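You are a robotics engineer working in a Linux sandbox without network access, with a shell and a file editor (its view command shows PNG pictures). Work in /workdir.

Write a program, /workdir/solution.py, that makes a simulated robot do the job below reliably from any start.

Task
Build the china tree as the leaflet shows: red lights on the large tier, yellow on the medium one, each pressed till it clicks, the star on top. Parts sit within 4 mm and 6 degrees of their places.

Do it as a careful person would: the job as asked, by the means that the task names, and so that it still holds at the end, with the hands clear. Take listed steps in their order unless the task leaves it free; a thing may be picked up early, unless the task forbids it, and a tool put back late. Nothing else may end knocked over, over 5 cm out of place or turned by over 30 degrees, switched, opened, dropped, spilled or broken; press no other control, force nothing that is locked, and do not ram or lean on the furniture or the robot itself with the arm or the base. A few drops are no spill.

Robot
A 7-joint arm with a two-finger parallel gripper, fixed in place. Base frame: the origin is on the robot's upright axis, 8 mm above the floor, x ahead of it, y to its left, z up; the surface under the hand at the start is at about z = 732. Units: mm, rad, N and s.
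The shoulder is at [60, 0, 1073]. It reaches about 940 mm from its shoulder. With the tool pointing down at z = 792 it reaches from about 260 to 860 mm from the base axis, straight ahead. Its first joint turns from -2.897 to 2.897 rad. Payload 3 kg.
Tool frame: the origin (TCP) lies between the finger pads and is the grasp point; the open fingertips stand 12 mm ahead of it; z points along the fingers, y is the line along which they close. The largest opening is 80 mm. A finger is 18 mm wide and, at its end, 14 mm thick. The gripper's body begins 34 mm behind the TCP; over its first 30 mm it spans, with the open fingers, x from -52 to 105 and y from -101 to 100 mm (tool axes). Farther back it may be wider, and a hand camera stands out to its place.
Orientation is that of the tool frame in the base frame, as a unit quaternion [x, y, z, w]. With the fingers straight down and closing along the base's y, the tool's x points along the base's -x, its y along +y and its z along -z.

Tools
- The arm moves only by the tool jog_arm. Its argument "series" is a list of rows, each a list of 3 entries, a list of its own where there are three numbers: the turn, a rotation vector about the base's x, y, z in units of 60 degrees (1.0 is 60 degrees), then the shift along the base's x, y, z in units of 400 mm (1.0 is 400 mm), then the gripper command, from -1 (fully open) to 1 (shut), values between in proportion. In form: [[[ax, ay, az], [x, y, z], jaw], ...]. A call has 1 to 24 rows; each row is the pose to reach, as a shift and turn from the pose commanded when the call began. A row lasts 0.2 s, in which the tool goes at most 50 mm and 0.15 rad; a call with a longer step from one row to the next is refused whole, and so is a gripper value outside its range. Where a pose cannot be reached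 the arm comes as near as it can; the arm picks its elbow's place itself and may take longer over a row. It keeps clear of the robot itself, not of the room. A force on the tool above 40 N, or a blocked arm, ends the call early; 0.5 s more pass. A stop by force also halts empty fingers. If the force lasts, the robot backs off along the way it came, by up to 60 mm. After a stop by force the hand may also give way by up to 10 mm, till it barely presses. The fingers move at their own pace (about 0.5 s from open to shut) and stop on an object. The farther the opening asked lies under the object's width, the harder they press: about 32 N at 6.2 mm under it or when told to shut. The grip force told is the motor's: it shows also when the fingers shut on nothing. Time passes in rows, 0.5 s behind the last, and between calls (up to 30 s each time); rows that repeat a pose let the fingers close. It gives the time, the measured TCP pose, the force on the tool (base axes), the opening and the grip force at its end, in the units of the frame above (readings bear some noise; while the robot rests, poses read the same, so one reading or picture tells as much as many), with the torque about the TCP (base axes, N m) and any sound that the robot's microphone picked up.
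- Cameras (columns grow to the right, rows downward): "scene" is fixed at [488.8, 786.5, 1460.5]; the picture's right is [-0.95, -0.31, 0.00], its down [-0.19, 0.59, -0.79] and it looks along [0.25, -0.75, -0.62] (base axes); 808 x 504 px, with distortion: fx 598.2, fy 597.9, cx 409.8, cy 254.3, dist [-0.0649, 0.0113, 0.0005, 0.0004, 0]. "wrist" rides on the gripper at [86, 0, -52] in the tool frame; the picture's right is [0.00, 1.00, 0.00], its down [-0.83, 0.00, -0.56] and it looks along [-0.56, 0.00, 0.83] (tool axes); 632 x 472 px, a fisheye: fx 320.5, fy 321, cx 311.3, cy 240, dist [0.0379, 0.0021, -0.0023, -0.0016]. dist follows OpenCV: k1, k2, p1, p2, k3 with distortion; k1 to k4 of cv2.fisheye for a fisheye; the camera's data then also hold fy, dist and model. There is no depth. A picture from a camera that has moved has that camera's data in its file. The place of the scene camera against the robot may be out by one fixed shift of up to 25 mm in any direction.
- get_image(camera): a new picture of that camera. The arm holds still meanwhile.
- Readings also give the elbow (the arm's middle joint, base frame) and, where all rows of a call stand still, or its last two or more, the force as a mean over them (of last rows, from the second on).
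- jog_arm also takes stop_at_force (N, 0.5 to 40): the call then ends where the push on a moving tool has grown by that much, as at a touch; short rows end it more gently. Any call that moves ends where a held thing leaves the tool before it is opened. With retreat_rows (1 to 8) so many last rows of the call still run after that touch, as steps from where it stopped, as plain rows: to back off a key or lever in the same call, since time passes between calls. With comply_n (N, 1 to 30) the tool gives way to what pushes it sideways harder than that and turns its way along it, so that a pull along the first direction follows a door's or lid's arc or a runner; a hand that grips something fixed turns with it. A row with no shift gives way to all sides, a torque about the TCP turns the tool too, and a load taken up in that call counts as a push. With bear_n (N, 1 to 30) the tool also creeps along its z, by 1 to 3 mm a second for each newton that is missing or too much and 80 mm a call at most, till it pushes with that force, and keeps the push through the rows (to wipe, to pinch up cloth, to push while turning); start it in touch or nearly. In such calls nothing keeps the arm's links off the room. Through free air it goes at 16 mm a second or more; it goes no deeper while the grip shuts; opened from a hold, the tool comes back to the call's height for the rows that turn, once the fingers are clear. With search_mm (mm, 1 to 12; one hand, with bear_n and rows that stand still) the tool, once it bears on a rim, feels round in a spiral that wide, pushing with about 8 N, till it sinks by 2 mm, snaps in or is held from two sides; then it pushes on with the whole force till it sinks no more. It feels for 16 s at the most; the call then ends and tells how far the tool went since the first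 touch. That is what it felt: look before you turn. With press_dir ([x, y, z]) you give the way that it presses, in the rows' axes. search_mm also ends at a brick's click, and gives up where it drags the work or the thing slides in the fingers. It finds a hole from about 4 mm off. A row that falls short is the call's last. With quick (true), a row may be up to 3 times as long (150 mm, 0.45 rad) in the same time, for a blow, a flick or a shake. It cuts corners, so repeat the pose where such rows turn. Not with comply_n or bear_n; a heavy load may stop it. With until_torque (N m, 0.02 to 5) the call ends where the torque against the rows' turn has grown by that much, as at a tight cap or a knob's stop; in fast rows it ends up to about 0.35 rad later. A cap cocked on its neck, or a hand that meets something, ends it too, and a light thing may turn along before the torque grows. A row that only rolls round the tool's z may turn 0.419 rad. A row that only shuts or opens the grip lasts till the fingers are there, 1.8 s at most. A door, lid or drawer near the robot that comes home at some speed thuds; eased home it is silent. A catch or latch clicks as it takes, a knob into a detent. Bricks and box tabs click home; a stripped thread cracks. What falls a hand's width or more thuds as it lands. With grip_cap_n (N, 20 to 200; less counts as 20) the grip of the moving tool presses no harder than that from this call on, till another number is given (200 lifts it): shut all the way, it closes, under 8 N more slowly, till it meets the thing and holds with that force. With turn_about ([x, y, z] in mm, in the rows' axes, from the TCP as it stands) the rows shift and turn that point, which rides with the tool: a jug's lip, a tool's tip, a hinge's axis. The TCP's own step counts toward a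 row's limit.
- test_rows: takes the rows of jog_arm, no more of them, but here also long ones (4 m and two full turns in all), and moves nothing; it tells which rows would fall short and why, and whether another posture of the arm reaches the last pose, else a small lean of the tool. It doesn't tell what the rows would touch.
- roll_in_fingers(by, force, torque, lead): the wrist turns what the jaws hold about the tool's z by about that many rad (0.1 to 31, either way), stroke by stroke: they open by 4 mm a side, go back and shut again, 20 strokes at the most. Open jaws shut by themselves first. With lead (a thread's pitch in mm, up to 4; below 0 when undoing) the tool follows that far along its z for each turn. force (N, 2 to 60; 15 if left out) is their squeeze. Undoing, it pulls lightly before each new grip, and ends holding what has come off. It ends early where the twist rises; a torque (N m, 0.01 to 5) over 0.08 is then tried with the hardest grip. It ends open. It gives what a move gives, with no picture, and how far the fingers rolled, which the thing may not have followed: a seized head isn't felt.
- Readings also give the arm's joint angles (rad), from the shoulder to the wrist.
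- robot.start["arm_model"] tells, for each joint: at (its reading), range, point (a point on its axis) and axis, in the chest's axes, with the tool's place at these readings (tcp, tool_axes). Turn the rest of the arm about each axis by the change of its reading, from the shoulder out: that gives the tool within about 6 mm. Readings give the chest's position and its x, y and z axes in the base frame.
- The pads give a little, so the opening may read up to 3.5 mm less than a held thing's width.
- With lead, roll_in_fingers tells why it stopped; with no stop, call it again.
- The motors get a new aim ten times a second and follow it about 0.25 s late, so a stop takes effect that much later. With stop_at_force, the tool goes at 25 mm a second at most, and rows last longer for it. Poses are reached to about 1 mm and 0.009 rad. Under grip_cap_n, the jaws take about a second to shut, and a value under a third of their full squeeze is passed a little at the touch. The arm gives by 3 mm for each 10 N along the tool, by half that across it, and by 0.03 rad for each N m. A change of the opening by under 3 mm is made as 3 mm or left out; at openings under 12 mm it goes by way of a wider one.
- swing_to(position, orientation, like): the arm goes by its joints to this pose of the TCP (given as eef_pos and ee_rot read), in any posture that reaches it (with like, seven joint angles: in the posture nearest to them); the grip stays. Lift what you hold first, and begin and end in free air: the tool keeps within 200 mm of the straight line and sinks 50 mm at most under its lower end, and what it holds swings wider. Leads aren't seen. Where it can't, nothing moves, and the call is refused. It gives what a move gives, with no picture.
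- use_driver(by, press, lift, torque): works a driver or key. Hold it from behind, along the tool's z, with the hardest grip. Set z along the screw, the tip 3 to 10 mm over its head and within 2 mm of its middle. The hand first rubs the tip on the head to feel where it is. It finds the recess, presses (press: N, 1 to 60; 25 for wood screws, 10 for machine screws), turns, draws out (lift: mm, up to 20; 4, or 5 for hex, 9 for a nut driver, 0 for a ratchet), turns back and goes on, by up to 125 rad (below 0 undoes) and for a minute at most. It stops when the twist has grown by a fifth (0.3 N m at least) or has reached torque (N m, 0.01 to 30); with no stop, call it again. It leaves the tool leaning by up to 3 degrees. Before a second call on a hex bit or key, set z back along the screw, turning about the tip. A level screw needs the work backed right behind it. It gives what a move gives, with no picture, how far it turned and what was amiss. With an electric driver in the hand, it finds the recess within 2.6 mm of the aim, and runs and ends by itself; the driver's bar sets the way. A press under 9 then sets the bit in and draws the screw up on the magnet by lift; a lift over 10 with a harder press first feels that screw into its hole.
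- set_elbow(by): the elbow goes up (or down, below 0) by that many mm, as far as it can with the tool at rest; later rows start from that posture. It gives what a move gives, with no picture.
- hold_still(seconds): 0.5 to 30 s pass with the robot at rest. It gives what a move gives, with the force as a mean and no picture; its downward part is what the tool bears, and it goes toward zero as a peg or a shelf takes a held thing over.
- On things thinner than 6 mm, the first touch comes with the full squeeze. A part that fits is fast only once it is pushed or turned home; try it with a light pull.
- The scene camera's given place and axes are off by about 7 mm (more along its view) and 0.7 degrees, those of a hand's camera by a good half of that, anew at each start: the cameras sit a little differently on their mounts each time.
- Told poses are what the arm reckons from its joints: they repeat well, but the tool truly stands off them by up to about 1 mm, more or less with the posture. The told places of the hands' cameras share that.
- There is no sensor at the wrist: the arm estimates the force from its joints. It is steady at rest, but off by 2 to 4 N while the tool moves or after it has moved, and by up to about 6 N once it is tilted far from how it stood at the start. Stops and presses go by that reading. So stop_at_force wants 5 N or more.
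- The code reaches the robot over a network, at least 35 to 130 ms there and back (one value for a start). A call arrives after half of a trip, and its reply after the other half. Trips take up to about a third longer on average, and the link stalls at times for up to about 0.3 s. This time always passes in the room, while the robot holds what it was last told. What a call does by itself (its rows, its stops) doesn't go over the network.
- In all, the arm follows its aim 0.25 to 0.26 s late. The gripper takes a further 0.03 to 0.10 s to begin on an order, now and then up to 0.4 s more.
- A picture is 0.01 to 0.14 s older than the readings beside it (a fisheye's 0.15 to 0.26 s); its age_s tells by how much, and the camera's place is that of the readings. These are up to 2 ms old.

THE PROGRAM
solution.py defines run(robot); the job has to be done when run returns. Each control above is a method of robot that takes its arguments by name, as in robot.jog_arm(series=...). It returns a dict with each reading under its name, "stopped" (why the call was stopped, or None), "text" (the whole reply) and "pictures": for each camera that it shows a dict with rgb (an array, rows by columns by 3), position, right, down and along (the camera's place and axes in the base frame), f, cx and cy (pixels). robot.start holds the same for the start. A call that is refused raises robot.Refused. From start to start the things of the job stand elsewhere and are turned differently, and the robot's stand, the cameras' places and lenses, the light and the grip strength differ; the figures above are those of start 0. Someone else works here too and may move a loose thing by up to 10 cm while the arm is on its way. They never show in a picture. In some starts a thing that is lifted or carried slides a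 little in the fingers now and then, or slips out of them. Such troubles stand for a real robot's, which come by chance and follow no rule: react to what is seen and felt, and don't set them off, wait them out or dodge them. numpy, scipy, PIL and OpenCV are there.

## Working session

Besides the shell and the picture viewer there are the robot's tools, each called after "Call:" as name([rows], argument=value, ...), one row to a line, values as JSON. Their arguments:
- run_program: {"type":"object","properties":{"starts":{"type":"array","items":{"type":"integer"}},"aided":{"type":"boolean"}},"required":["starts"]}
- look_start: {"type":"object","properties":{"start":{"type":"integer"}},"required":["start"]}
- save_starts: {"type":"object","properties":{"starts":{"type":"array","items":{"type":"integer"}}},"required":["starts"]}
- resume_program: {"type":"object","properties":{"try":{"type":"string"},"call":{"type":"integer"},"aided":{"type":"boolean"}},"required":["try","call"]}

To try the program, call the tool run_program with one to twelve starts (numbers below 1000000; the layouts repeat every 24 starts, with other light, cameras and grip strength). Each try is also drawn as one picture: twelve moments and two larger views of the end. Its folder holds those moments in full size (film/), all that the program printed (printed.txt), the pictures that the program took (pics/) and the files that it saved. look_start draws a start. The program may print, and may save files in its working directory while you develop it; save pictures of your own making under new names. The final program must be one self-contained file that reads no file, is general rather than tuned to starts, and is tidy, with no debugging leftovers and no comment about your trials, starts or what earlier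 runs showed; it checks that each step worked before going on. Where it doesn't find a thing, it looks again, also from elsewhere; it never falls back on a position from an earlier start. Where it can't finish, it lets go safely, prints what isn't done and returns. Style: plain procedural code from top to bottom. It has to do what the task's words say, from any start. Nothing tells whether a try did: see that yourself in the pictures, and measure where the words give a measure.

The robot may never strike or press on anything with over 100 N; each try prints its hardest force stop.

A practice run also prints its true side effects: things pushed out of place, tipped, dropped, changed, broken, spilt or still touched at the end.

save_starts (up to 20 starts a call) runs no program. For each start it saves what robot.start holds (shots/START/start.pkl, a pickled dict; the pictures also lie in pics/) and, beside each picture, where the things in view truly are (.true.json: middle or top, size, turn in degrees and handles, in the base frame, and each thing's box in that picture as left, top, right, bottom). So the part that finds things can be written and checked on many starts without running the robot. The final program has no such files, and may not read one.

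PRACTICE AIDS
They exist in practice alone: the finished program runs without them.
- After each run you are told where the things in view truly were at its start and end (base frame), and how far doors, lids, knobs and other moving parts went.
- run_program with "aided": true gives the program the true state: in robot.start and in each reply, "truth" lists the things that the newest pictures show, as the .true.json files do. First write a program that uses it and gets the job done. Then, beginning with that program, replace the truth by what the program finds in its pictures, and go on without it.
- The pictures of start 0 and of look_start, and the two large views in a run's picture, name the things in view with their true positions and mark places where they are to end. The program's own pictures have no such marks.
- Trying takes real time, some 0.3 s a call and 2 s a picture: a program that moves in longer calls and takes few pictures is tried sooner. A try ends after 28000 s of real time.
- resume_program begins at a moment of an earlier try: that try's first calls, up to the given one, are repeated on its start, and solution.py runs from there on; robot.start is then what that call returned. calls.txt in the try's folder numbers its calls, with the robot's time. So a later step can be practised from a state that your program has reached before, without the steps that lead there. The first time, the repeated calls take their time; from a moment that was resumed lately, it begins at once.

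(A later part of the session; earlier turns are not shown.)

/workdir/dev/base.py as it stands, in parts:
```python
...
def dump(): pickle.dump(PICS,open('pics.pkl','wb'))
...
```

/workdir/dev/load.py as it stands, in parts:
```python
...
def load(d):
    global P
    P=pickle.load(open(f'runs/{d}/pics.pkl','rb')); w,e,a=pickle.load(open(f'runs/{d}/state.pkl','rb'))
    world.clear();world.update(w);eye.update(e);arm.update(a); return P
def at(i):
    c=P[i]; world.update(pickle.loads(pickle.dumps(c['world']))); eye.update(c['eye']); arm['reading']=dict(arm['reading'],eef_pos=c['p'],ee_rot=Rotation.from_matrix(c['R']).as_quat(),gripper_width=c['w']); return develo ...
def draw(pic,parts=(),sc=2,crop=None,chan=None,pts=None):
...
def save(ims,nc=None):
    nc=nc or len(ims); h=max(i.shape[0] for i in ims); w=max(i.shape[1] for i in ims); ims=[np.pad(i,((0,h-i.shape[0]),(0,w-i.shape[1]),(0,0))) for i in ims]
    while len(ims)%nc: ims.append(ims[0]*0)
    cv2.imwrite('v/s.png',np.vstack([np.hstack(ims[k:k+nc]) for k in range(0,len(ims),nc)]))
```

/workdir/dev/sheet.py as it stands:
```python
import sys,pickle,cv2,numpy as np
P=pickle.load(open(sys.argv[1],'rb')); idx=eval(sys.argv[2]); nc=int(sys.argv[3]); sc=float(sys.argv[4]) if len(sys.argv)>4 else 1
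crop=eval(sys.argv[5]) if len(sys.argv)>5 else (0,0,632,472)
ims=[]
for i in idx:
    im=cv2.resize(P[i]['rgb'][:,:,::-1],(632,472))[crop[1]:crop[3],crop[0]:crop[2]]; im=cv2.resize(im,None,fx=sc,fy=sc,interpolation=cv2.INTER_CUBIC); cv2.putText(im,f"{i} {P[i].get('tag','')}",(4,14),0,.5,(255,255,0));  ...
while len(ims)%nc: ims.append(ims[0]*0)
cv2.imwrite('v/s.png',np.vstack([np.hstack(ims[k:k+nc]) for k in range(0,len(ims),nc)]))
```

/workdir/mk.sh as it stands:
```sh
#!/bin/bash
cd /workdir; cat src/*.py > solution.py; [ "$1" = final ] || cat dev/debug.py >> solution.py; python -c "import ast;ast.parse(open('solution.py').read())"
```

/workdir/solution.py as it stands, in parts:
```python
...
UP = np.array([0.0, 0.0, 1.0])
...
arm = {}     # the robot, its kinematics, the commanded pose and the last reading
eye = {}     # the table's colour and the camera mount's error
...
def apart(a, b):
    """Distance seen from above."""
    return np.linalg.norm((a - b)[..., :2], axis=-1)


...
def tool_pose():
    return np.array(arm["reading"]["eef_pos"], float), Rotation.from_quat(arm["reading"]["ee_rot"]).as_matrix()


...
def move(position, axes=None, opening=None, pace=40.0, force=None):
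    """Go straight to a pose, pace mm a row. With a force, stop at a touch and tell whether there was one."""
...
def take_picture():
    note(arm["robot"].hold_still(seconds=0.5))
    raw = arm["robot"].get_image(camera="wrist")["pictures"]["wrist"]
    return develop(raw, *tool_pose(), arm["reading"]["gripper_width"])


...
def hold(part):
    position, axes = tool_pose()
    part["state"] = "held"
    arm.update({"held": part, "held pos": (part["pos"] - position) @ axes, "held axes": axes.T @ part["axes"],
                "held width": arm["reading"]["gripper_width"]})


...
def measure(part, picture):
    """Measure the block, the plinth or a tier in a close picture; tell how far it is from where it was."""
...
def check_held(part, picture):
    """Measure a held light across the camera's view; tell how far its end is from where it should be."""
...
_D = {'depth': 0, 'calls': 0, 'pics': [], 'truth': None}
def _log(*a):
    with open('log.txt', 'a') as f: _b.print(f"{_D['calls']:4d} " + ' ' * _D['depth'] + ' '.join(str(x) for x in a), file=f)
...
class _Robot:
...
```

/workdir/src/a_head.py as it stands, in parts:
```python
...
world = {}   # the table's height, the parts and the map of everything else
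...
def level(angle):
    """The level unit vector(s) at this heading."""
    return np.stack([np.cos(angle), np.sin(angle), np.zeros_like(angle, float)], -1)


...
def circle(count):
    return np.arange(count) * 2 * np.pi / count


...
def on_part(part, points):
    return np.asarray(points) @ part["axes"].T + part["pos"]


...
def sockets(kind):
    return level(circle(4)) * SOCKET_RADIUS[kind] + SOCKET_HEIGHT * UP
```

```bash
cd /workdir && ./lg 017_start0 150 260; ls runs/017_start0 runs/017_start0/film; ls dev v | head -80
```

```text
 
 150 feel_down 748.20 3 -> 0.20 
 152 survey 
 172 find_loose_lights <6> -> [] 
 172 fit_lights red large
 172 stand_up red@[ 504.8 -341.8 738.6]/40.0/90.0
 172 move_aside red@[ 504.8 -341.8 738.6]/40.0/90.0
 175 refind red@[ 504. -341.1 738.6]/40.0/90.0 -> True q0.92 true[ 1.5 1.6 -0.6] y40.0 t90
 177 feel_down 744.70 3 -> -0.30 
 179 lay_down red@[ 504. -341.1 738.3]/40.0/90.0
 181 ~~ moved swing_to china [549.0, -159.0, 742.0] [428. 413. 123.] 2.0 0 tcp [554.5, 289.9, 892.4] 11.2
 184 feel_down 745.60 3 -> -0.30 
 185 ~~ moved jog_arm red tr [553.0, 295.0, 739.0] [ 4. 2. -1.] 2.0 90 tcp [554.6, 291.3, 745.3] 23.0
 191 refind red@[561.2 288.6 738.6]/120.0/90.0 -> False q0.92 true[ 0.1 1. -0.6] y30.0 t90
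 194 refind red@[561.2 288.6 738.6]/120.0/90.0 -> True q0.92 true[ 0.1 1. -0.6] y30.0 t90
 196 feel_down 747.19 3 -> -0.39 
 200 ~~ moved swing_to drille [977.0, 254.0, 865.0] [-428. -413. -123.] -2.0 0 tcp [530.3, -81.5, 892.7] 10.9
 203 measure block@[ 548.7 -159.3 732.6]/-94.4/0.1 -> 0.55 q1.00 true[ 0.3 0.2 -0.6] y-95.0 t0
 203 check_held red@[535.2 -72.7 835.6]/55.5/0.3 -> 0.46 q0.54 true[-0.2 0.7 -0.1] y-77.0 t0
 205 feel_down 767.05 4 6.00 3.50 -> 0.25 
 205 peck [529.5 -82.5 767.1] 8 -> [0. 0. 0.] 
 206 ~~ moved jog_arm red tr [535.0, -74.0, 763.0] [ 1. 0. -2.] 0.0 0 tcp [529.7, -82.9, 767.3] 19.8
 207 take_from_block red@[535.1 -74.3 752.5]/0.0/0.0 20.30 0.00 12.40
 211 measure block@[ 548.8 -159. 732.5]/-94.4/0.1 -> 0.28 q0.88 true[ 0.2 -1. -0.5] y-95.0 t0
 213 feel_down 774.07 0 -> 0.43 
 215 press_in red@[534.8 -73.7 771.3]/0.0/0.0 large
 220 measure large@[676.1 55.6 765.9]/49.9/0.2 -> 0.43 q0.90 true[0.9 0.5 0.1] y5.0 t0
 220 check_held red@[618.6 -13.3 824.1]/-5.7/0.2 -> 0.34 q0.51 true[ 0.4 1.3 -0.6] y-83.0 t0
 222 * None stopped in row 14: the force o [620.7, -12.7, 815.7] [-2.6, -1.0, 5.8] 10.9
 222 ~~ moved jog_arm large [677.0, 56.0, 805.0] [-1. 0. 3.] 1.0 3 tcp [620.7, -12.7, 815.7] 10.9
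 223 ~~ moved jog_arm large [676.0, 56.0, 808.0] [ 1. 0. -3.] -2.0 0 tcp [618.5, -12.6, 838.4] 10.9
 225 measure large@[675.8 55.1 766.4]/49.6/0.3 -> 0.56 q0.87 true[ 1.1 1.1 -0.4] y4.0 t0
 225 check_held red@[617.8 -13.3 817.6]/-5.7/0.2 -> 0.38 q0.57 true[ 1.3 1.3 -1.1] y-83.0 t2
 227 * None stopped in row 12: the force o [618.8, -11.8, 816.2] [-1.4, -0.3, 6.5] 10.9
 227 ~~ moved jog_arm large [676.0, 56.0, 805.0] [-1. 0. 3.] 2.0 3 tcp [618.8, -11.8, 816.2] 10.9
 228 ~~ moved jog_arm large [675.0, 56.0, 808.0] [ 1. 0. -3.] -1.0 0 tcp [617.3, -11.3, 837.6] 10.9
 230 measure large@[675.5 55.8 766.2]/50.4/0.2 -> 0.82 q0.85 true[ 0.5 0.3 -0.2] y5.0 t0
 230 check_held red@[617.6 -12.6 815.7]/-5.7/0.2 -> 1.57 q0.51 true[ 0.4 1.6 -0.2] y-84.0 t7
 232 * None stopped in row 13: the force o [621.3, -13.4, 815.5] [-0.3, -0.1, 5.4] 10.9
 232 ~~ moved jog_arm large [676.0, 56.0, 805.0] [-1. -1. 4.] 2.0 4 tcp [621.3, -13.4, 815.5] 10.9
 233 ~~ moved jog_arm large [675.0, 55.0, 809.0] [ 1. 1. -4.] -1.0 0 tcp [619.6, -12.7, 839.3] 10.9
 235 measure large@[675.6 56.2 766.3]/51.4/0.5 -> 0.42 q0.87 true[ 0.3 0.1 -0.3] y6.0 t0
 235 check_held red@[619.2 -13.6 817.9]/-5.7/0.2 -> 0.86 q0.60 true[ 0.8 1.7 -0.4] y-84.0 t4
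 237 * None stopped in row 12: the force o [620.3, -14.1, 814.7] [0.5, 1.4, 4.9] 10.9
 237 ~~ moved jog_arm large [676.0, 56.0, 805.0] [-1. -1. 4.] 1.0 4 tcp [620.3, -14.1, 814.7] 10.9
 238 ~~ moved jog_arm large [675.0, 55.0, 809.0] [ 1. 1. -4.] -1.0 0 tcp [618.6, -13.4, 838.8] 10.9
 240 measure large@[675.7 55.7 766.4]/51.1/0.3 -> 0.54 q0.88 true[ 0.3 0.5 -0.4] y6.0 t0
 240 check_held red@[618.5 -14. 817.5]/-5.7/0.4 -> 0.23 q0.54 true[ 0.6 1.1 -0. ] y-84.0 t3
 242 * None stopped in row 13: the force o [621.0, -15.4, 814.3] [0.4, -0.1, 6.3] 10.9
 245 measure large@[675.7 55.8 766.4]/51.3/0.4 -> 0.17 q0.90 true[ 0.2 0.4 -0.4] y6.0 t0
 245 check_held red@[618.8 -14.5 818.7]/-5.5/0.5 -> 1.48 q0.49 true[ 1.2 0.6 -1.2] y-83.0 t1
 247 * None stopped in row 12: the force o [621.6, -13.7, 814.9] [0.3, 0.4, 5.4] 10.9
 247 ~~ moved jog_arm large [676.0, 56.0, 805.0] [0. 0. 3.] 1.0 3 tcp [621.6, -13.7, 814.9] 10.9
 248 ~~ moved jog_arm large [676.0, 56.0, 808.0] [ 1. 1. -3.] -1.0 0 tcp [620.7, -12.5, 837.5] 10.9
 250 measure large@[675.9 56.2 766.4]/50.9/0.4 -> 0.48 q0.85 true[ 1. 1. -0.4] y6.0 t0
 250 check_held red@[619.5 -13.2 817.4]/-5.7/0.2 -> 0.05 q0.51 true[ 1.5 1.2 -0.9] y-84.0 t3
 252 * None stopped in row 9: the force on [622.9, -12.8, 817.9] [-1.5, -0.4, 5.6] 10.9
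 255 measure large@[676.1 56.9 766.4]/51.5/0.4 -> 0.66 q0.88 true[ 0.8 0.4 -0.4] y6.0 t0
 255 !! press_in red@[534.8 -73.7 771.3]/0.0/0.0 large Trouble('a red light does not click')
 255 lay_down red@[621.1 -12. 818. ]/-5.5/0.3
 255 !! lay_down red@[621.1 -12. 818. ]/-5.5/0.3 Trouble('no room or reach to lay a light down')
 255 lay_down red@[621.1 -12. 818. ]/-5.5/0.3
 255 !! lay_down red@[621.1 -12. 818. ]/-5.5/0.3 Trouble('no room or reach to lay a light down')
 255 end 234.36854028701782 17.009680422 [ 2.8 -2.2 2.4 0. -0. -0.2]
runs/017_start0:
calls.txt
film
film.png
log.txt
pics
pics.pkl
printed.txt
solution.py
state.pkl

runs/017_start0/film:
00_0s.png
01_20s.png
02_44s.png
03_62s.png
04_85s.png
05_105s.png
06_140s.png
07_167s.png
08_207s.png
09_248s.png
10_311s.png
11_361s.png
dev:
ba0.py
base.py
col.py
debug.py
geo0.py
geo1.py
h0.npy
kin.py
load.py
sheet.py
sheetp.py
tv.py

v:
a.png
b.png
g0.png
g1.png
g2.png
g3.png
g4.png
g5.png
lay.png
s.png
s1.png
```

View /workdir/start0/pics/000_scene.png

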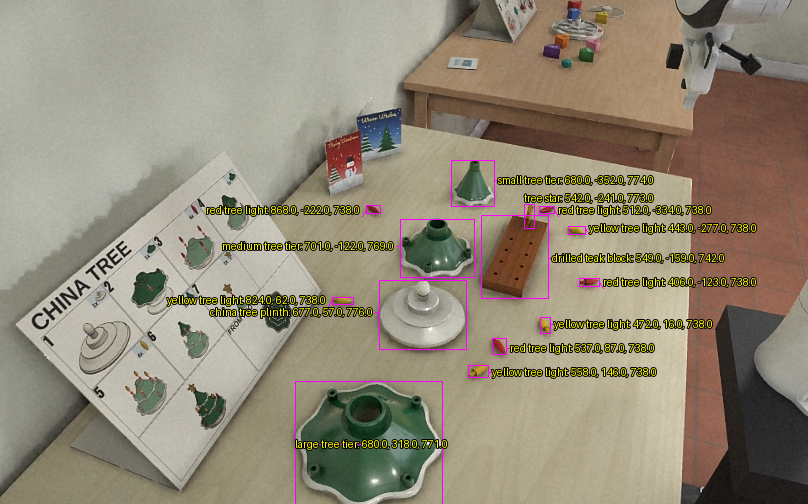

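```bash
cd /workdir && grep ' pic ' runs/017_start0/log.txt | tail -12; sed -n 215,228p runs/017_start0/calls.txt | cut -c1-400; cat > /tmp/a.py <<'E'
exec(open('dev/load.py').read())
load('017_start0'); n=len(P); print(n)
ims=[]
for i in (n-8,n-7):
    pic=at(i); t=world['large']
    ims.append(draw(pic,[t],2,None,None,on_part(t,(sockets('large')[:,None]+3*level(circle(12))).reshape(-1,3))))
save(ims[:1])
E
python /tmp/a.py
```

```text
 191   pic 33
 194   pic 34
 203   pic 35
 211   pic 36
 220   pic 37
 225   pic 38
 230   pic 39
 235   pic 40
 240   pic 41
 245   pic 42
 250   pic 43
 255   pic 44
215 307.3 s jog_arm
216 308.8 s jog_arm
217 310.0 s swing_to
218 311.0 s jog_arm
219 312.0 s hold_still
220 312.1 s get_image
221 313.4 s jog_arm
222 316.8 s jog_arm
223 318.6 s jog_arm
224 319.7 s hold_still
225 319.8 s get_image
226 320.8 s jog_arm
227 323.8 s jog_arm
228 325.4 s jog_arm
45
```

View /workdir/v/s.png

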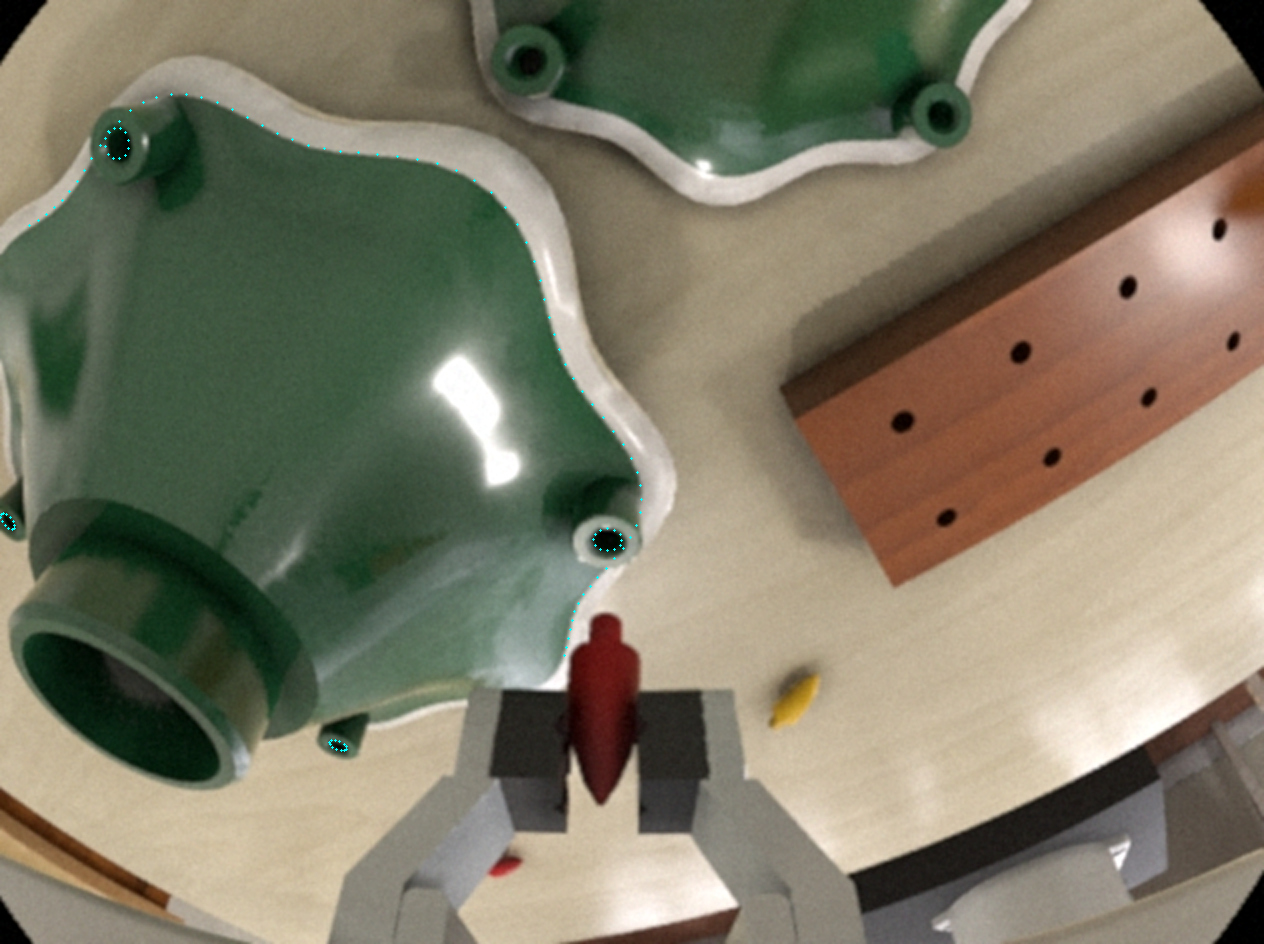

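```bash
cd /workdir && cat > dev/e1.py <<'E'

def run(robot):
    robot = _Robot(robot)
    d='/workdir/runs/017_start0/'
    P=_pickle.load(open(d+'pics.pkl','rb')); w,e,a=_pickle.load(open(d+'state.pkl','rb'))
    world.update(w); world.update(P[37]['world']); eye.update(e); arm.update(a); arm['robot']=robot; arm['held']=None
    arm['reading']=robot.hold_still(seconds=0.5); arm['pos'],arm['axes']=tool_pose()
    tier=world['large']; light=[l for l in world['lights'] if l['state']=='held'][0]; hold(light)
    pic=take_picture(); measure(tier,pic); check_held(light,pic)
    holes=on_part(tier,sockets('large')); hole=holes[np.argmin(apart(holes,light['pos']))]
    position=tool_pose()[0]+hole-light['pos']; _log('seat',position)
    move(position+14*UP,pace=10)
    def rep(tag):
        r=arm['reading']; T={t['name'][:3]:t for t in r['truth'] if np.linalg.norm(np.subtract(t['centre'],r['eef_pos']))<40 or 'large' in t['name']}
        _log(tag,r['eef_pos'],r['wrist_force'],r['ft_torque'],r.get('heard'),[(k,t['centre'],t['tilt']) for k,t in T.items()])
    rep(14)
    for h in range(12,-7,-1):
        try: move(position+h*UP)
        except Trouble as t: _log(t); break
        rep(h)
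        if h in (10,6,3,0): take_picture()
        if 'snap' in str(arm['reading'].get('heard')): break
    take_picture()
    _pickle.dump(_D['pics'], open('pics.pkl', 'wb'))
E
./mk.sh; cat dev/e1.py >> solution.py
```

```text
(no output)
```

Call:
resume_program(try="017_start0", call=219, aided=true)

```text
start 0: the program ran to its end; ended at 335 s after 33 calls; force stops 0; side effects: ct red0 is still touched; ct large is still touched; picture: runs/018_start0/film.png
truly, at the start (base frame, mm): china tree plinth middle [677.0, 57.0, 776.0], turned -90.0 degrees; large tree tier middle [680.0, 318.0, 771.0], turned 12.0 degrees; medium tree tier middle [701.0, -122.0, 769.0], turned -89.0 degrees; small tree tier middle [680.0, -352.0, 774.0], turned -41.0 degrees; tree star middle [542.0, -241.0, 773.0], turned -95.0 degrees; red tree light middle [512.0, -334.0, 738.0], turned 40.0 degrees; red tree light middle [868.0, -222.0, 738.0], turned 155.0 degrees; red tree light middle [406.0, -123.0, 738.0], turned -153.0 degrees; red tree light middle [537.0, 87.0, 738.0], turned 133.0 degrees; yellow tree light middle [824.0, 62.0, 738.0], turned -166.0 degrees; yellow tree light middle [472.0, 16.0, 738.0], turned -60.0 degrees; yellow tree light middle [558.0, 146.0, 738.0], turned -128.0 degrees; yellow tree light middle [443.0, -277.0, 738.0], turned 172.0 degrees; drilled teak block middle [549.0, -159.0, 742.0], turned -95.0 degrees
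truly, at the end (base frame, mm): china tree plinth middle [677.0, 57.0, 776.0], turned -90.0 degrees; large tree tier middle [674.0, 53.0, 811.0], turned 5.0 degrees; medium tree tier middle [701.0, -122.0, 769.0], turned -89.0 degrees; red tree light middle [620.0, -13.0, 800.0], turned -85.0 degrees; red tree light middle [868.0, -222.0, 738.0], turned 155.0 degrees; red tree light middle [429.0, 245.0, 738.0], turned -180.0 degrees; red tree light middle [482.0, 271.0, 738.0], turned 30.0 degrees; yellow tree light middle [472.0, 16.0, 738.0], turned -60.0 degrees; yellow tree light middle [443.0, -277.0, 738.0], turned 172.0 degrees; drilled teak block middle [549.0, -160.0, 742.0], turned -95.0 degrees; china tree leaflet middle [977.0, 254.0, 865.0], turned -93.0 degrees
```

```bash
cd /workdir && cat runs/018*/log.txt | cut -c1-220
```

```text
   3 pic 0
   3 measure large@[676.   55.7 766.5]/49.9/0.4 -> 0.52 q0.92 true[ 0.9  0.6 -0.5] y5.0 t0
   3 check_held red@[618.4 -13.  824.6]/-5.7/0.2 -> 0.30 q0.49 true[ 0.6  1.  -1.1] y-85.0 t1
   3 seat [619.  -12.6 811. ]
   4 14 [618.8, -12.7, 825.0] [-0.8, 1.1, 1.1] [-0.22, -0.12, -0.02] None [('lar', [677.0, 56.0, 805.0], 0), ('red', [619.0, -12.0, 812.0], 1)]
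   5 12 [618.5, -12.7, 822.9] [-0.8, 0.8, 0.9] [-0.19, -0.19, 0.06] None [('lar', [677.0, 56.0, 805.0], 0), ('red', [619.0, -12.0, 809.0], 1)]
   6 11 [618.8, -12.4, 822.1] [-1.1, 1.1, 1.9] [-0.09, -0.18, 0.05] None [('lar', [677.0, 56.0, 805.0], 0), ('red', [619.0, -12.0, 809.0], 1)]
   7 10 [618.6, -12.5, 821.6] [-1.9, 0.5, 2.6] [-0.09, -0.24, 0.05] None [('lar', [677.0, 56.0, 805.0], 0), ('red', [619.0, -12.0, 808.0], 1)]
   9 pic 1
  10 9 [618.6, -12.5, 821.2] [-1.8, 0.5, 3.6] [-0.12, -0.22, 0.04] None [('lar', [677.0, 56.0, 805.0], 0), ('red', [619.0, -12.0, 808.0], 1)]
  11 8 [618.4, -12.4, 820.3] [-2.1, 0.2, 4.6] [-0.05, -0.18, 0.08] None [('lar', [677.0, 56.0, 805.0], 0), ('red', [619.0, -12.0, 807.0], 1)]
  12 7 [618.5, -12.4, 819.9] [-2.9, 0.1, 5.6] [-0.02, -0.19, 0.06] None [('lar', [676.0, 56.0, 805.0], 0), ('red', [619.0, -12.0, 806.0], 1)]
  13 6 [618.8, -12.3, 818.7] [-2.8, -0.4, 6.0] [-0.03, -0.12, 0.1] None [('lar', [676.0, 56.0, 805.0], 0), ('red', [619.0, -12.0, 805.0], 1)]
  15 pic 2
  16 5 [619.1, -12.8, 818.0] [-2.4, -0.3, 6.6] [-0.07, -0.08, 0.01] None [('lar', [676.0, 56.0, 806.0], 1), ('red', [619.0, -12.0, 805.0], 1)]
  17 4 [619.3, -13.1, 817.5] [-2.3, -0.8, 7.3] [0.08, -0.05, 0.08] None [('lar', [676.0, 56.0, 806.0], 1), ('red', [620.0, -13.0, 804.0], 1)]
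  18 3 [619.5, -13.3, 817.0] [-2.6, -1.2, 7.6] [-0.02, -0.05, 0.1] None [('lar', [676.0, 56.0, 807.0], 2), ('red', [620.0, -13.0, 804.0], 1)]
  20 pic 3
  21 ~~ moved jog_arm large  [676.0, 55.0, 807.0] [-1. -1.  2.] 0.0 4 tcp [619.2, -13.6, 815.2] 10.9
  21 2 [619.2, -13.6, 815.2] [-2.7, -2.6, 6.9] [-0.1, -0.02, 0.03] None [('lar', [675.0, 54.0, 809.0], 4), ('red', [619.0, -13.0, 802.0], 1)]
  22 1 [619.2, -13.7, 814.9] [-2.7, -1.8, 7.9] [-0.1, -0.04, 0.01] None [('lar', [675.0, 54.0, 809.0], 4), ('red', [619.0, -13.0, 802.0], 1)]
  23 ~~ moved jog_arm large  [675.0, 54.0, 809.0] [-1. -1.  2.] -1.0 6 tcp [619.0, -13.7, 813.6] 10.9
  23 0 [619.0, -13.7, 813.6] [-3.0, -1.8, 7.0] [-0.1, -0.14, 0.04] None [('lar', [674.0, 53.0, 811.0], 6), ('red', [619.0, -13.0, 800.0], 1)]
  25 pic 4
  26 -1 [619.2, -13.4, 813.5] [-1.7, -1.2, 6.2] [-0.14, -0.16, 0.02] None [('lar', [674.0, 53.0, 811.0], 6), ('red', [620.0, -13.0, 800.0], 2)]
  27 -2 [619.7, -13.3, 813.3] [-1.1, -0.9, 7.7] [-0.14, 0.07, -0.14] None [('lar', [674.0, 53.0, 811.0], 6), ('red', [620.0, -13.0, 800.0], 3)]
  28 -3 [619.9, -13.2, 813.1] [-1.1, -1.5, 10.3] [0.1, -0.16, -0.16] None [('lar', [674.0, 53.0, 811.0], 6), ('red', [620.0, -13.0, 800.0], 4)]
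  29 -4 [619.8, -13.3, 813.0] [-2.3, -1.5, 12.9] [0.18, -0.16, -0.15] None [('lar', [674.0, 53.0, 811.0], 7), ('red', [620.0, -13.0, 800.0], 4)]
  30 -5 [619.8, -13.4, 812.9] [-3.6, -1.4, 15.0] [0.19, -0.25, -0.12] None [('lar', [674.0, 53.0, 811.0], 7), ('red', [620.0, -13.0, 800.0], 4)]
  31 -6 [619.7, -13.5, 812.9] [-4.6, -1.2, 17.3] [0.33, -0.21, -0.14] None [('lar', [674.0, 53.0, 811.0], 7), ('red', [620.0, -13.0, 800.0], 4)]
  33 pic 5
```

```bash
cd /workdir && python dev/sheet.py runs/018_start0/pics.pkl "[1,2,3,4,5]" 3 2 "(170,220,390,420)"; for d in runs/00[6-9]* runs/01[0-4]*; do echo $d $(wc -l < $d/printed.txt) $(ls $d | tr '\n' ' '); done
```

```text
runs/006_start0 27 calls.txt film film.png pics printed.txt solution.py
runs/007_start0 40 calls.txt film film.png pics pics.pkl printed.txt solution.py
runs/008_start0 38 calls.txt film film.png pics pics.pkl printed.txt solution.py
runs/009_start0 40 calls.txt film film.png pics pics.pkl printed.txt solution.py
runs/010_start0 80 calls.txt film film.png pics pics.pkl printed.txt solution.py
runs/011_start0 44 calls.txt film film.png pics pics.pkl printed.txt solution.py
runs/011_start120 65 calls.txt film film.png pics pics.pkl printed.txt solution.py
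runs/011_start24 58 calls.txt film film.png pics pics.pkl printed.txt solution.py
runs/011_start48 52 calls.txt film film.png pics pics.pkl printed.txt solution.py
runs/011_start72 59 calls.txt film film.png pics pics.pkl printed.txt solution.py
runs/011_start96 51 calls.txt film film.png pics pics.pkl printed.txt solution.py
runs/012_start0 0 calls.txt film film.png log.txt pics pics.pkl printed.txt solution.py
runs/013_start0 4 calls.txt film film.png log.txt pics pics.pkl printed.txt solution.py
runs/014_start0 0 calls.txt film film.png log.txt pics printed.txt solution.py
```

View /workdir/v/s.png

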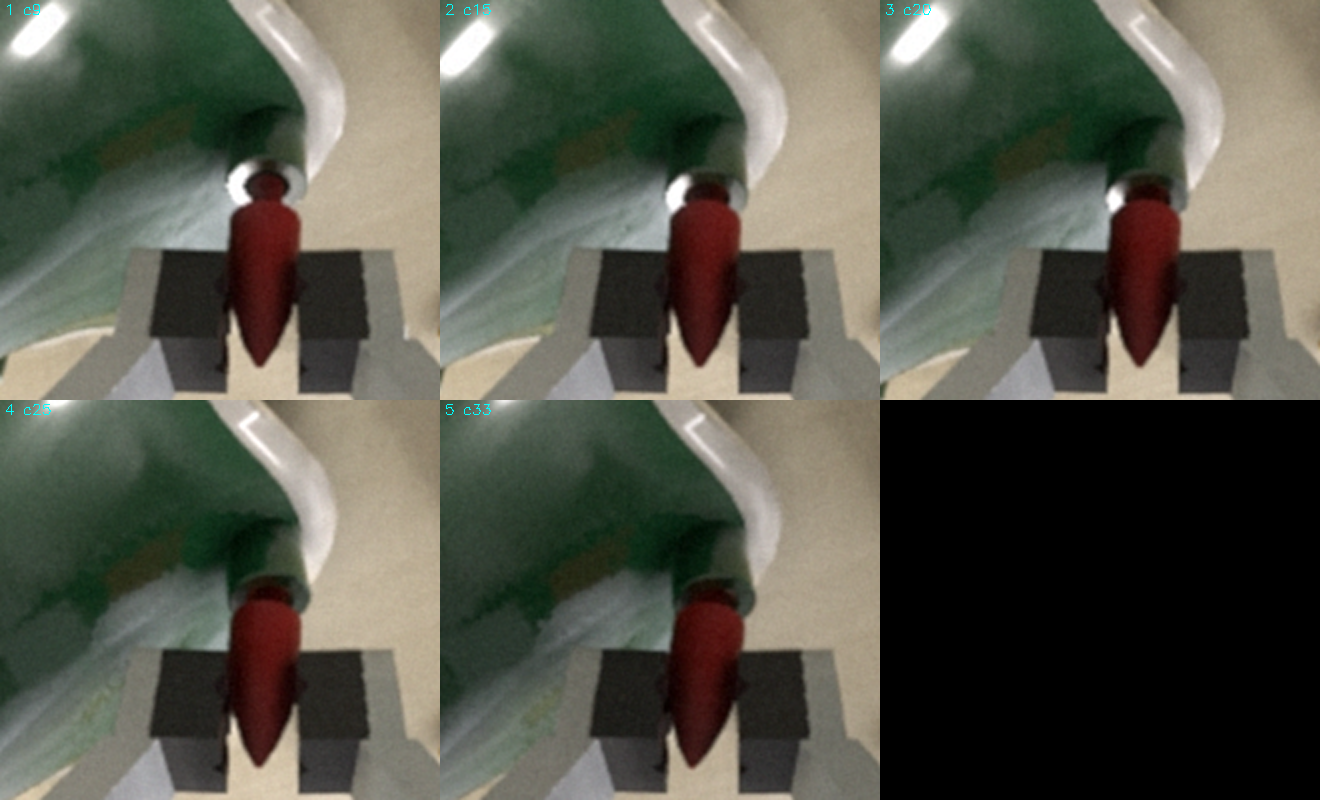

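```bash
cd /workdir && cut -c1-150 runs/009_start0/printed.txt | head -42; echo; cut -c1-150 runs/010_start0/printed.txt | head -44
```

```text
free 125.3 [582.5, 80.1, 854.2] F [-1.1, 1.2, 0.2] w 25.0 0.1 []
     [('large', [677.0, 57.0, 805.0], 29.0, 0), ('yello', [824.0, 62.0, 738.0], -166.0, 90), ('yello', [592.0, 81.0, 799.0], -174.0, 0), ('yello', [55
regrip 133.8 [591.4, 80.7, 806.5] F [-1.5, -1.2, 1.1] w 11.2 32.1 []
     [('large', [677.0, 57.0, 805.0], 29.0, 0), ('yello', [592.0, 81.0, 799.0], -175.0, 0)]
over 140.3 [638.9, -122.5, 784.5] F [-0.4, 0.5, 1.2] w 11.2 31.0 []
     [('mediu', [701.0, -122.0, 769.0], -89.0, 0), ('yello', [640.0, -122.0, 777.0], -160.0, 0)]
push 142.1 [638.5, -123.5, 780.6] F [-0.8, 0.2, 1.4] w 11.2 31.5 []
push 142.8 [638.4, -123.3, 779.5] F [-0.4, 0.4, 2.0] w 11.2 31.5 []
push 143.6 [638.4, -123.4, 778.8] F [-0.4, 0.4, 2.4] w 11.2 32.4 []
push 144.4 [638.3, -123.3, 777.9] F [-1.2, 0.1, 3.2] w 11.2 32.0 []
push 145.2 [638.5, -123.4, 777.2] F [-2.1, 0.1, 4.0] w 11.2 32.5 []
push 145.9 [638.5, -123.4, 776.9] F [-2.4, 0.2, 4.7] w 11.2 31.8 []
push 146.7 [638.5, -123.3, 776.0] F [-2.2, 0.2, 4.8] w 11.2 31.9 []
push 147.5 [638.6, -123.4, 774.7] F [-2.4, 0.4, 4.8] w 11.2 31.7 []
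push 148.3 [638.6, -123.4, 774.4] F [-2.1, 0.4, 4.7] w 11.2 32.2 []
push 149.1 [638.5, -123.4, 773.0] F [-2.0, -0.1, 5.0] w 11.2 32.1 ['heard: snap']
push 149.8 [638.6, -123.4, 772.6] F [-2.9, 0.2, 6.9] w 11.2 31.4 []
push 150.6 [638.6, -123.4, 772.6] F [-3.4, 0.1, 7.8] w 11.2 32.3 []
push 151.4 [638.6, -123.4, 772.6] F [-4.1, 0.1, 10.0] w 11.2 32.1 []
push 152.1 [638.7, -123.4, 772.6] F [-5.0, 0.2, 12.1] w 11.2 31.9 []
push 152.9 [638.7, -123.4, 772.6] F [-5.7, 0.0, 14.5] w 11.2 31.7 []
push 153.7 [638.7, -123.4, 772.6] F [-6.5, -0.1, 16.8] w 11.2 31.6 []
push 154.5 [638.7, -123.4, 772.6] F [-7.1, 0.0, 18.9] w 11.2 32.1 []
push 155.3 [639.0, -123.3, 771.9] F [-7.2, 0.1, 19.9] w 11.2 31.9 []
push 156.0 [639.4, -123.5, 770.8] F [-6.9, 0.5, 20.8] w 11.2 32.3 []
push 156.8 [639.5, -123.1, 769.9] F [-4.8, 0.7, 21.1] w 11.2 31.8 []
push 157.6 [639.5, -123.4, 769.3] F [-4.7, 1.1, 21.8] w 11.2 32.2 []
push 158.3 [639.5, -123.4, 769.2] F [-4.1, -0.8, 22.7] w 11.2 31.9 []
p 159.5 [639.5, -123.4, 769.2] F [-4.1, -0.6, 22.6] w 11.2 31.9 []
     [('mediu', [701.0, -122.0, 769.0], -89.0, 0), ('yello', [639.0, -123.0, 765.0], -162.0, 0)]
pull 160.3 [639.5, -123.4, 769.1] F [-2.6, -0.7, 18.2] w 11.2 31.8 []
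pull 161.1 [639.5, -123.4, 769.1] F [-1.1, -0.6, 13.8] w 11.2 31.8 []
pull 161.9 [639.5, -123.4, 769.1] F [0.3, -0.3, 9.3] w 11.2 31.7 []
pull 162.7 [639.2, -123.3, 769.2] F [1.0, -0.1, 5.0] w 11.2 32.0 []
pull 163.4 [638.2, -123.5, 769.5] F [0.0, 0.9, 0.5] w 11.2 31.9 []
pull 164.2 [637.9, -123.6, 770.7] F [-1.2, 1.3, -0.4] w 11.2 31.9 []
pull 165.0 [638.3, -123.6, 772.6] F [-1.2, 1.4, -0.5] w 11.2 31.7 []
pull 165.8 [638.1, -123.3, 774.9] F [-1.4, 1.2, -0.4] w 11.2 31.9 []
p 166.8 [638.1, -123.3, 774.9] F [-1.2, 1.2, -0.4] w 11.2 31.6 []
     [('mediu', [701.0, -122.0, 772.0], -89.0, 2), ('yello', [638.0, -123.0, 771.0], -162.0, 0)]

in 122.3 [582.7, 80.6, 804.2] F [-2.3, 1.6, 0.5] w 11.2 32.0 []
open 123.3 [582.7, 80.6, 804.3] F [-2.3, 1.6, 0.6] w 25.0 0.0 []
up 124.3 [582.4, 79.9, 854.6] F [-1.0, 1.4, 0.0] w 25.0 0.1 []
free 125.3 [582.5, 80.1, 854.2] F [-1.1, 1.2, 0.2] w 25.0 0.1 []
     [('large', [677.0, 57.0, 805.0], 29.0, 0), ('yello', [824.0, 62.0, 738.0], -166.0, 90), ('yello', [592.0, 81.0, 799.0], -174.0, 0), ('yello', [55
over 132.7 [592.8, 85.5, 832.4] F [-1.9, -0.5, 0.9] w 0.0 24.7 []
     [('large', [677.0, 57.0, 805.0], 29.0, 0), ('yello', [592.0, 81.0, 799.0], -174.0, 0)]
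push 133.6 [592.8, 85.5, 831.5] F [-1.2, -0.4, 0.4] w 0.0 24.8 []
push 134.3 [592.8, 85.5, 831.5] F [-1.2, -0.5, 0.3] w 0.0 24.5 []
push 135.1 [592.8, 85.5, 830.2] F [-1.3, -0.3, 0.6] w 0.0 24.2 []
push 135.9 [592.8, 85.5, 830.2] F [-1.3, -0.3, 0.5] w 0.0 24.4 []
push 136.7 [592.8, 85.6, 829.5] F [-1.2, -0.3, 1.4] w 0.0 24.6 []
push 137.4 [592.8, 85.5, 829.4] F [-1.5, -0.6, 3.4] w 0.0 24.6 []
p 138.5 [592.8, 85.5, 829.4] F [-1.6, -0.3, 3.3] w 0.0 24.3 []
     [('china', [677.0, 57.0, 776.0], -90.0, 0), ('large', [677.0, 57.0, 805.0], 29.0, 0), ('yello', [592.0, 81.0, 799.0], -174.0, 0)]
push 139.4 [592.8, 85.5, 829.4] F [-1.5, -0.5, 3.2] w 0.0 24.4 []
push 140.2 [592.8, 85.5, 829.4] F [-1.9, -0.3, 5.9] w 0.0 24.7 []
push 140.9 [592.8, 85.5, 829.4] F [-1.9, 0.0, 5.7] w 0.0 23.6 []
push 141.7 [592.7, 85.7, 829.1] F [-2.6, -0.2, 7.9] w 0.0 24.9 []
push 142.5 [592.8, 85.6, 829.2] F [-2.5, -0.2, 7.8] w 0.0 25.0 []
push 143.3 [592.8, 85.7, 829.2] F [-2.5, -0.2, 7.9] w 0.0 24.1 []
p 144.3 [592.8, 85.7, 829.2] F [-2.4, -0.1, 7.8] w 0.0 24.5 []
     [('china', [677.0, 57.0, 776.0], -90.0, 0), ('large', [677.0, 57.0, 806.0], 29.0, 0), ('yello', [592.0, 81.0, 799.0], -174.0, 0)]
push 145.2 [592.6, 85.6, 828.2] F [-2.9, -0.4, 7.5] w 0.0 24.3 []
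push 146.0 [592.6, 85.6, 828.2] F [-2.9, -0.3, 7.4] w 0.0 24.4 []
push 146.8 [592.6, 85.3, 827.8] F [-4.0, 0.6, 8.9] w 0.0 25.0 []
push 147.5 [592.3, 85.9, 827.3] F [-4.4, 0.1, 9.1] w 0.0 24.6 []
push 148.3 [592.4, 85.9, 827.1] F [-4.1, 0.1, 8.7] w 0.0 24.3 []
push 149.1 [592.3, 85.7, 826.8] F [-4.5, 0.8, 9.4] w 0.0 24.4 []
p 150.1 [592.5, 85.7, 826.9] F [-4.3, 0.8, 9.1] w 0.0 24.7 []
     [('china', [677.0, 57.0, 776.0], -90.0, 0), ('large', [674.0, 57.0, 810.0], 29.0, 6), ('yello', [591.0, 81.0, 796.0], -174.0, 3)]
push 151.0 [592.4, 85.7, 826.7] F [-4.8, 1.0, 9.8] w 0.0 24.3 []
push 151.8 [592.1, 86.0, 825.9] F [-6.2, 0.3, 11.5] w 0.0 24.5 []
push 152.5 [592.5, 86.1, 826.0] F [-5.7, 0.1, 10.9] w 0.0 24.7 []
push 153.3 [591.7, 86.2, 825.2] F [-6.2, 0.5, 11.8] w 0.0 24.3 []
p 154.5 [591.7, 86.1, 825.0] F [-5.9, 0.5, 11.6] w 0.0 24.6 []
     [('large', [671.0, 58.0, 813.0], 29.0, 9), ('yello', [590.0, 81.0, 795.0], -174.0, 3)]
p 158.2 [593.0, 85.3, 840.8] F [-1.2, 0.0, 0.6] w 0.0 24.7 []
     [('large', [677.0, 57.0, 805.0], 29.0, 0), ('yello', [592.0, 81.0, 799.0], -174.0, 0)]
grip 166.6 [677.3, 56.2, 837.4] F [-2.2, -0.3, 4.5] w 53.4 31.6 []
lift 167.3 [677.3, 56.2, 840.1] F [-0.7, -0.1, -3.3] w 53.4 31.2 []
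turn 168.3 [677.3, 56.5, 839.7] F [-2.1, 0.9, -2.7] w 53.4 32.3 []
turn 169.3 [677.3, 56.3, 840.6] F [-0.9, 1.7, -2.3] w 53.4 31.9 []
turn 170.3 [677.3, 56.1, 840.2] F [-0.7, 2.1, -3.2] w 53.4 31.5 []
```

```bash
cd /workdir && tail -40 runs/011_start0/solution.py | cut -c1-220; cut -c1-130 runs/011_start24/printed.txt | tail -34
```

```text
def tr(r,name):
    print('   ',[(t['name'][:6],t['centre'],t['yaw'],t['tilt'],t['foot_top_z']) for t in r['truth'] if any(n in t['name'] for n in name.split())])
def go(robot,p,R=None,**k):
    move(robot,p,R,**k); upd(robot.hold_still(seconds=.5)); return move(robot,p,R)
def pic(robot,tag,cam='wrist',names='large'):
    upd(robot.hold_still(seconds=.5)); show(tag); r=snap(robot,tag,cam)
    L=[t for t in r['truth'] if 'light' in t['name'] and np.linalg.norm(t['centre']-S['p'])<50 or any(n in t['name'] for n in names.split())]
    print('    ',[(t['name'][:5],t['centre'],t['yaw'],t['tilt']) for t in L]); return min(L,key=lambda t:np.linalg.norm(t['centre']-S['p'])) if L else None
def step(robot,d,n=1,**k):
    return upd(robot.jog_arm(series=[[[0,0,0],list(np.array(d)/400*(i+1)/n),S['jaw']] for i in range(n)],**k))
d=lambda a:np.array([np.cos(rad(a)),np.sin(rad(a)),0])
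def find(robot,n,near):
    upd(robot.hold_still(seconds=.5))
    return min([t for t in snap(robot,n)['truth'] if n in t['name']],key=lambda t:np.linalg.norm(np.array(t['centre'][:2])-near[:2]))
def run(robot):
    upd(robot.start); S['jaw']=-1; Z=732.4; UP=np.array([0,0,1.])
    print([(t['name'][:3],t['centre']) for t in robot.start['truth']][:7], S['p'])
    move(robot,[450,0,1000],toolR(0)); upd(robot.swing_to(position=[500,100,950],orientation=[0,1,0,0],like=[.2,0,0,2.5,0,.6,.2]))
    for name,c,az,turn,gz,col,lp,la,rs in(('large',[680,318],0,33,70,'red',[406,-123],-153,89.3),('medium',[701,-122],0,-1,66,'yellow',[472,16],-60,62.4)):
        move(robot,[*c,930],toolR(rad(az)),jaw=-1); c=find(robot,name,c)['centre'][:2]
        go(robot,[*c,Z+gz]); move(robot,S['p'],jaw=1); show('grip'); move(robot,[*c,930],step=20); show('lift')
        go(robot,[677,57,930],toolR(rad(az+turn)),step=25); show('over'); move(robot,[677,57,815],step=5,stop_at_force=8); show('down')
        move(robot,S['p'],jaw=-1); move(robot,S['p']+UP*50); T=find(robot,name,S['p']); print(T)
        move(robot,[*lp,930],toolR(0),jaw=jaw(30)); fl=180 if abs(la)>100 else 0; move(robot,[*lp,800],toolR(rad(la+fl))); t=find(robot,col,S['p'])
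        go(robot,[*t['centre'][:2],Z+13.5]); move(robot,S['p'],jaw=1); show('grip'); move(robot,S['p']+UP*30)
        move(robot,[400,200,780],toolR(rad(90+fl))); go(robot,[400,200,Z+14]); show('lay'); move(robot,S['p'],jaw=jaw(30)); move(robot,S['p']+UP*60); move(robot,S['p'],toolR(0)); move(robot,S['p'],toolR(rad(90)))
        R=toolR(rad(90),rad(-45)); move(robot,S['p'],R); t=find(robot,col,S['p'])
        p=t['centre']+d(90)*5; p[2]=Z+15.8
        go(robot,p+UP*10,R); move(robot,p-UP*4,R,step=1,stop_at_force=5); move(robot,S['p'],jaw=1); show('grip'); move(robot,S['p']+UP*170); t=find(robot,col,S['p'])
        g=S['R'].T@(t['centre']-S['p']); g[1]=0
        R=toolR(0,rad(45)); sock=np.array([*T['centre'][:2],T['foot_top_z'][0]+24])+rs*d(180+(T['yaw']+22.5)%45-22.5)
        p=sock+UP*18.5-R@g
        go(robot,p+UP*60,R); go(robot,p+UP*4,R); pic(robot,'h4',names=name)
        for k in range(20):
            r=step(robot,[0,0,-1])
            if k>9: show('push')
            if 'heard' in r: break
        pic(robot,'in',names='tier')
        move(robot,S['p'],jaw=jaw(30)); move(robot,S['p']+UP*100); move(robot,S['p'],toolR(0))
    dump()
push 83.5 [576.5, 56.0, 813.5] F [-3.0, -0.8, 11.2] w 10.9 36.6 []
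push 84.3 [576.2, 56.1, 813.0] F [-2.6, -0.7, 11.3] w 10.9 36.7 []
push 85.1 [575.8, 55.9, 811.6] F [-5.5, -1.0, 13.3] w 10.9 36.7 []
push 85.9 [575.6, 56.3, 811.1] F [-5.1, -0.3, 13.3] w 10.9 36.5 []
in 86.9 [575.7, 56.3, 811.1] F [-5.1, -0.4, 13.2] w 10.9 37.4 []
     [('large', [668.0, 57.0, 826.0], 46.0, 12), ('mediu', [701.0, -122.0, 779.0], -89.0, 0), ('small', [680.0, -352.0, 784.0], -4
stopped stopped in row 1: the force on the tool passed its limit at 50 N (the readings are from after the stop); the commanded pos
grip 99.1 [703.6, -121.1, 808.9] F [0.7, 0.1, 4.4] w 40.0 37.8 ['stopped in row 1: the force on the tool passed its limit at 50 N 
lift 101.1 [701.1, -121.7, 929.7] F [0.7, -0.2, -1.8] w 39.8 36.8 []
over 105.2 [677.0, 56.4, 929.6] F [1.8, 0.7, 0.4] w 39.8 36.7 []
stopped stopped in row 3: the force on the tool changed by as much as was asked; the commanded pose now lies on the row's line, as
down 106.3 [677.7, 56.7, 928.6] F [2.4, 0.4, 1.8] w 39.8 37.2 ["stopped in row 3: the force on the tool changed by as much as was 
{'name': 'medium tree tier', 'centre': [685.0, 46.0, 889.0], 'size': [150.0, 150.0, 74.0], 'yaw': -85.0, 'tilt': 22, 'foot_top_z':
stopped stopped in row 2: the force on the tool passed its limit at 153 N (the readings are from after the stop); the commanded po
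stopped stopped in row 1: the force on the tool passed its limit at 58 N (the readings are from after the stop); the commanded pos
grip 118.1 [473.1, 15.2, 754.7] F [1.6, -1.1, 1.6] w 19.9 4.7 ['stopped in row 1: the force on the tool passed its limit at 58 N (
stopped stopped in row 1: the force on the tool passed its limit at 59 N (the readings are from after the stop); the commanded pos
lay 126.1 [400.2, 199.6, 754.7] F [2.0, -6.8, 25.1] w 11.2 37.1 []
stopped stopped in row 5: the force on the tool changed by as much as was asked; the commanded pose now lies on the row's line, as
grip 143.2 [399.9, 203.0, 757.2] F [2.1, 0.5, 2.2] w 10.9 37.2 []
h4 155.1 [612.5, 40.5, 869.3] F [-11.5, -4.6, 17.8] w 10.9 36.8 []
     [('mediu', [656.0, 11.0, 893.0], -97.0, 48), ('red t', [599.0, 56.0, 835.0], 163.0, 16), ('yello', [622.0, 40.0, 865.0], -134
push 163.8 [610.4, 40.0, 867.0] F [-4.1, -1.3, 11.8] w 10.9 36.9 []
push 164.6 [609.8, 40.1, 866.4] F [-5.5, -2.0, 13.0] w 10.9 37.1 []
push 165.4 [609.8, 40.3, 866.4] F [-8.4, -2.1, 15.0] w 10.9 37.4 []
push 166.2 [609.4, 39.6, 865.4] F [-7.4, -2.0, 14.8] w 10.9 37.3 []
push 166.9 [609.4, 39.6, 865.2] F [-8.7, -2.4, 17.7] w 10.9 36.5 []
push 167.7 [609.1, 39.4, 864.9] F [-11.1, -3.6, 22.0] w 10.9 36.6 []
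push 168.5 [608.8, 39.5, 864.6] F [-10.3, -4.6, 23.1] w 10.9 37.3 []
push 169.3 [608.3, 39.3, 864.1] F [-12.3, -5.7, 26.2] w 10.9 37.3 []
push 170.0 [607.8, 39.0, 863.3] F [-12.3, -5.5, 26.7] w 10.9 37.5 []
push 170.8 [607.7, 39.1, 863.2] F [-13.5, -6.7, 28.4] w 10.9 36.9 []
in 171.9 [607.6, 39.2, 863.1] F [-13.8, -6.7, 28.1] w 10.9 37.2 []
     [('large', [684.0, 55.0, 822.0], 46.0, 9), ('mediu', [651.0, 10.0, 887.0], -97.0, 47), ('small', [680.0, -352.0, 784.0], -41.
```

```bash
cd /workdir && for s in 0 48 72 96 120; do echo == $s; grep -A40 -m1 '^h4' runs/011_start$s/printed.txt | head -14 | awk '/^push/{printf "%s/%s ", $5, $9; if ($0 ~ /snap/) printf "SNAP "} /^ /{print substr($0,1,70)}' | tr -d ']'; done; grep -A40 '^h4' runs/011_start0/printed.txt | tail -14 | cut -c1-170
```

```text
== 0
     [('large', [678.0, 57.0, 805.0, 44.0, 0), ('red t', [589.0, 59.0
808.2/6.4 806.8/6.0 806.6/6.5 804.5/6.8 SNAP      [('large', [677.0, 56.0, 806.0, 43.0, 1), ('mediu', [701.0, -122
== 48
     [('large', [677.0, 56.0, 819.0, 45.0, 0), ('red t', [589.0, 57.0
822.6/4.7 822.0/5.5 821.7/7.3 821.3/7.9 820.0/8.4 819.5/7.7 819.2/8.7 818.1/9.6 817.3/10.1 816.6/10.7      [('large', [669.0, 57.0, 829.0, 45.0, 11), ('mediu', [701.0, -12
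== 72
     [('large', [677.0, 56.0, 820.0, 44.0, 0), ('red t', [589.0, 58.0
822.7/6.5 821.4/6.2 821.1/7.1 819.8/7.8 818.5/8.2 818.0/10.2 817.5/10.6 816.8/10.6 816.0/11.9 815.5/13.4      [('large', [670.0, 57.0, 829.0, 45.0, 11), ('mediu', [701.0, -12
== 96
     [('large', [678.0, 57.0, 806.0, 45.0, 0), ('red t', [589.0, 57.0
810.9/5.6 809.4/6.0 809.2/6.2 807.9/6.9 807.2/8.7 806.7/9.7 805.7/11.3 805.0/11.3 804.5/12.1 804.1/12.5      [('large', [670.0, 58.0, 816.0, 45.0, 11), ('mediu', [701.0, -12
== 120
     [('large', [676.0, 56.0, 819.0, 44.0, 0), ('red t', [586.0, 57.0
820.9/4.3 819.6/4.8 819.5/4.3 818.1/4.9 816.5/4.2 816.2/4.9 815.1/4.8 814.0/4.9 813.5/5.6 812.7/5.8      [('large', [668.0, 58.0, 829.0, 45.0, 12), ('mediu', [701.0, -12
h4 155.3 [606.9, 58.1, 867.8] F [-0.8, 0.9, -0.1] w 11.2 31.9 []
     [('mediu', [678.0, 57.0, 861.0], -91.0, 0), ('yello', [616.0, 58.0, 871.0], 105.0, 3)]
push 163.9 [605.5, 58.1, 857.7] F [-2.9, 1.9, 4.2] w 11.2 31.9 []
push 164.7 [605.1, 58.6, 856.6] F [-4.5, 0.7, 4.1] w 11.2 31.4 []
push 165.5 [604.8, 58.1, 856.0] F [-5.2, 1.1, 5.6] w 11.2 33.0 []
push 166.2 [604.6, 58.4, 855.6] F [-8.0, 0.8, 7.1] w 11.2 32.0 []
push 167.0 [604.1, 58.7, 854.3] F [-8.2, 0.5, 7.0] w 11.2 32.2 []
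push 167.8 [604.0, 58.8, 853.3] F [-8.7, 0.9, 8.5] w 11.2 31.9 []
push 168.6 [604.0, 58.8, 853.2] F [-8.5, 0.7, 8.1] w 11.2 31.6 []
push 169.3 [603.4, 58.7, 852.2] F [-11.1, 1.0, 9.9] w 11.2 32.3 []
push 170.1 [602.9, 59.0, 851.1] F [-10.4, 1.1, 9.5] w 11.2 31.9 []
push 170.9 [602.6, 59.0, 850.5] F [-10.5, 1.1, 9.0] w 11.2 31.9 []
in 172.0 [602.6, 59.1, 850.3] F [-10.6, 1.1, 8.6] w 11.2 31.9 []
     [('large', [678.0, 57.0, 805.0], 43.0, 0), ('mediu', [663.0, 57.0, 873.0], -93.0, 23), ('small', [680.0, -352.0, 774.0], -41.0, 0), ('yello', [612.0, 59.0, 853.0], 1
```

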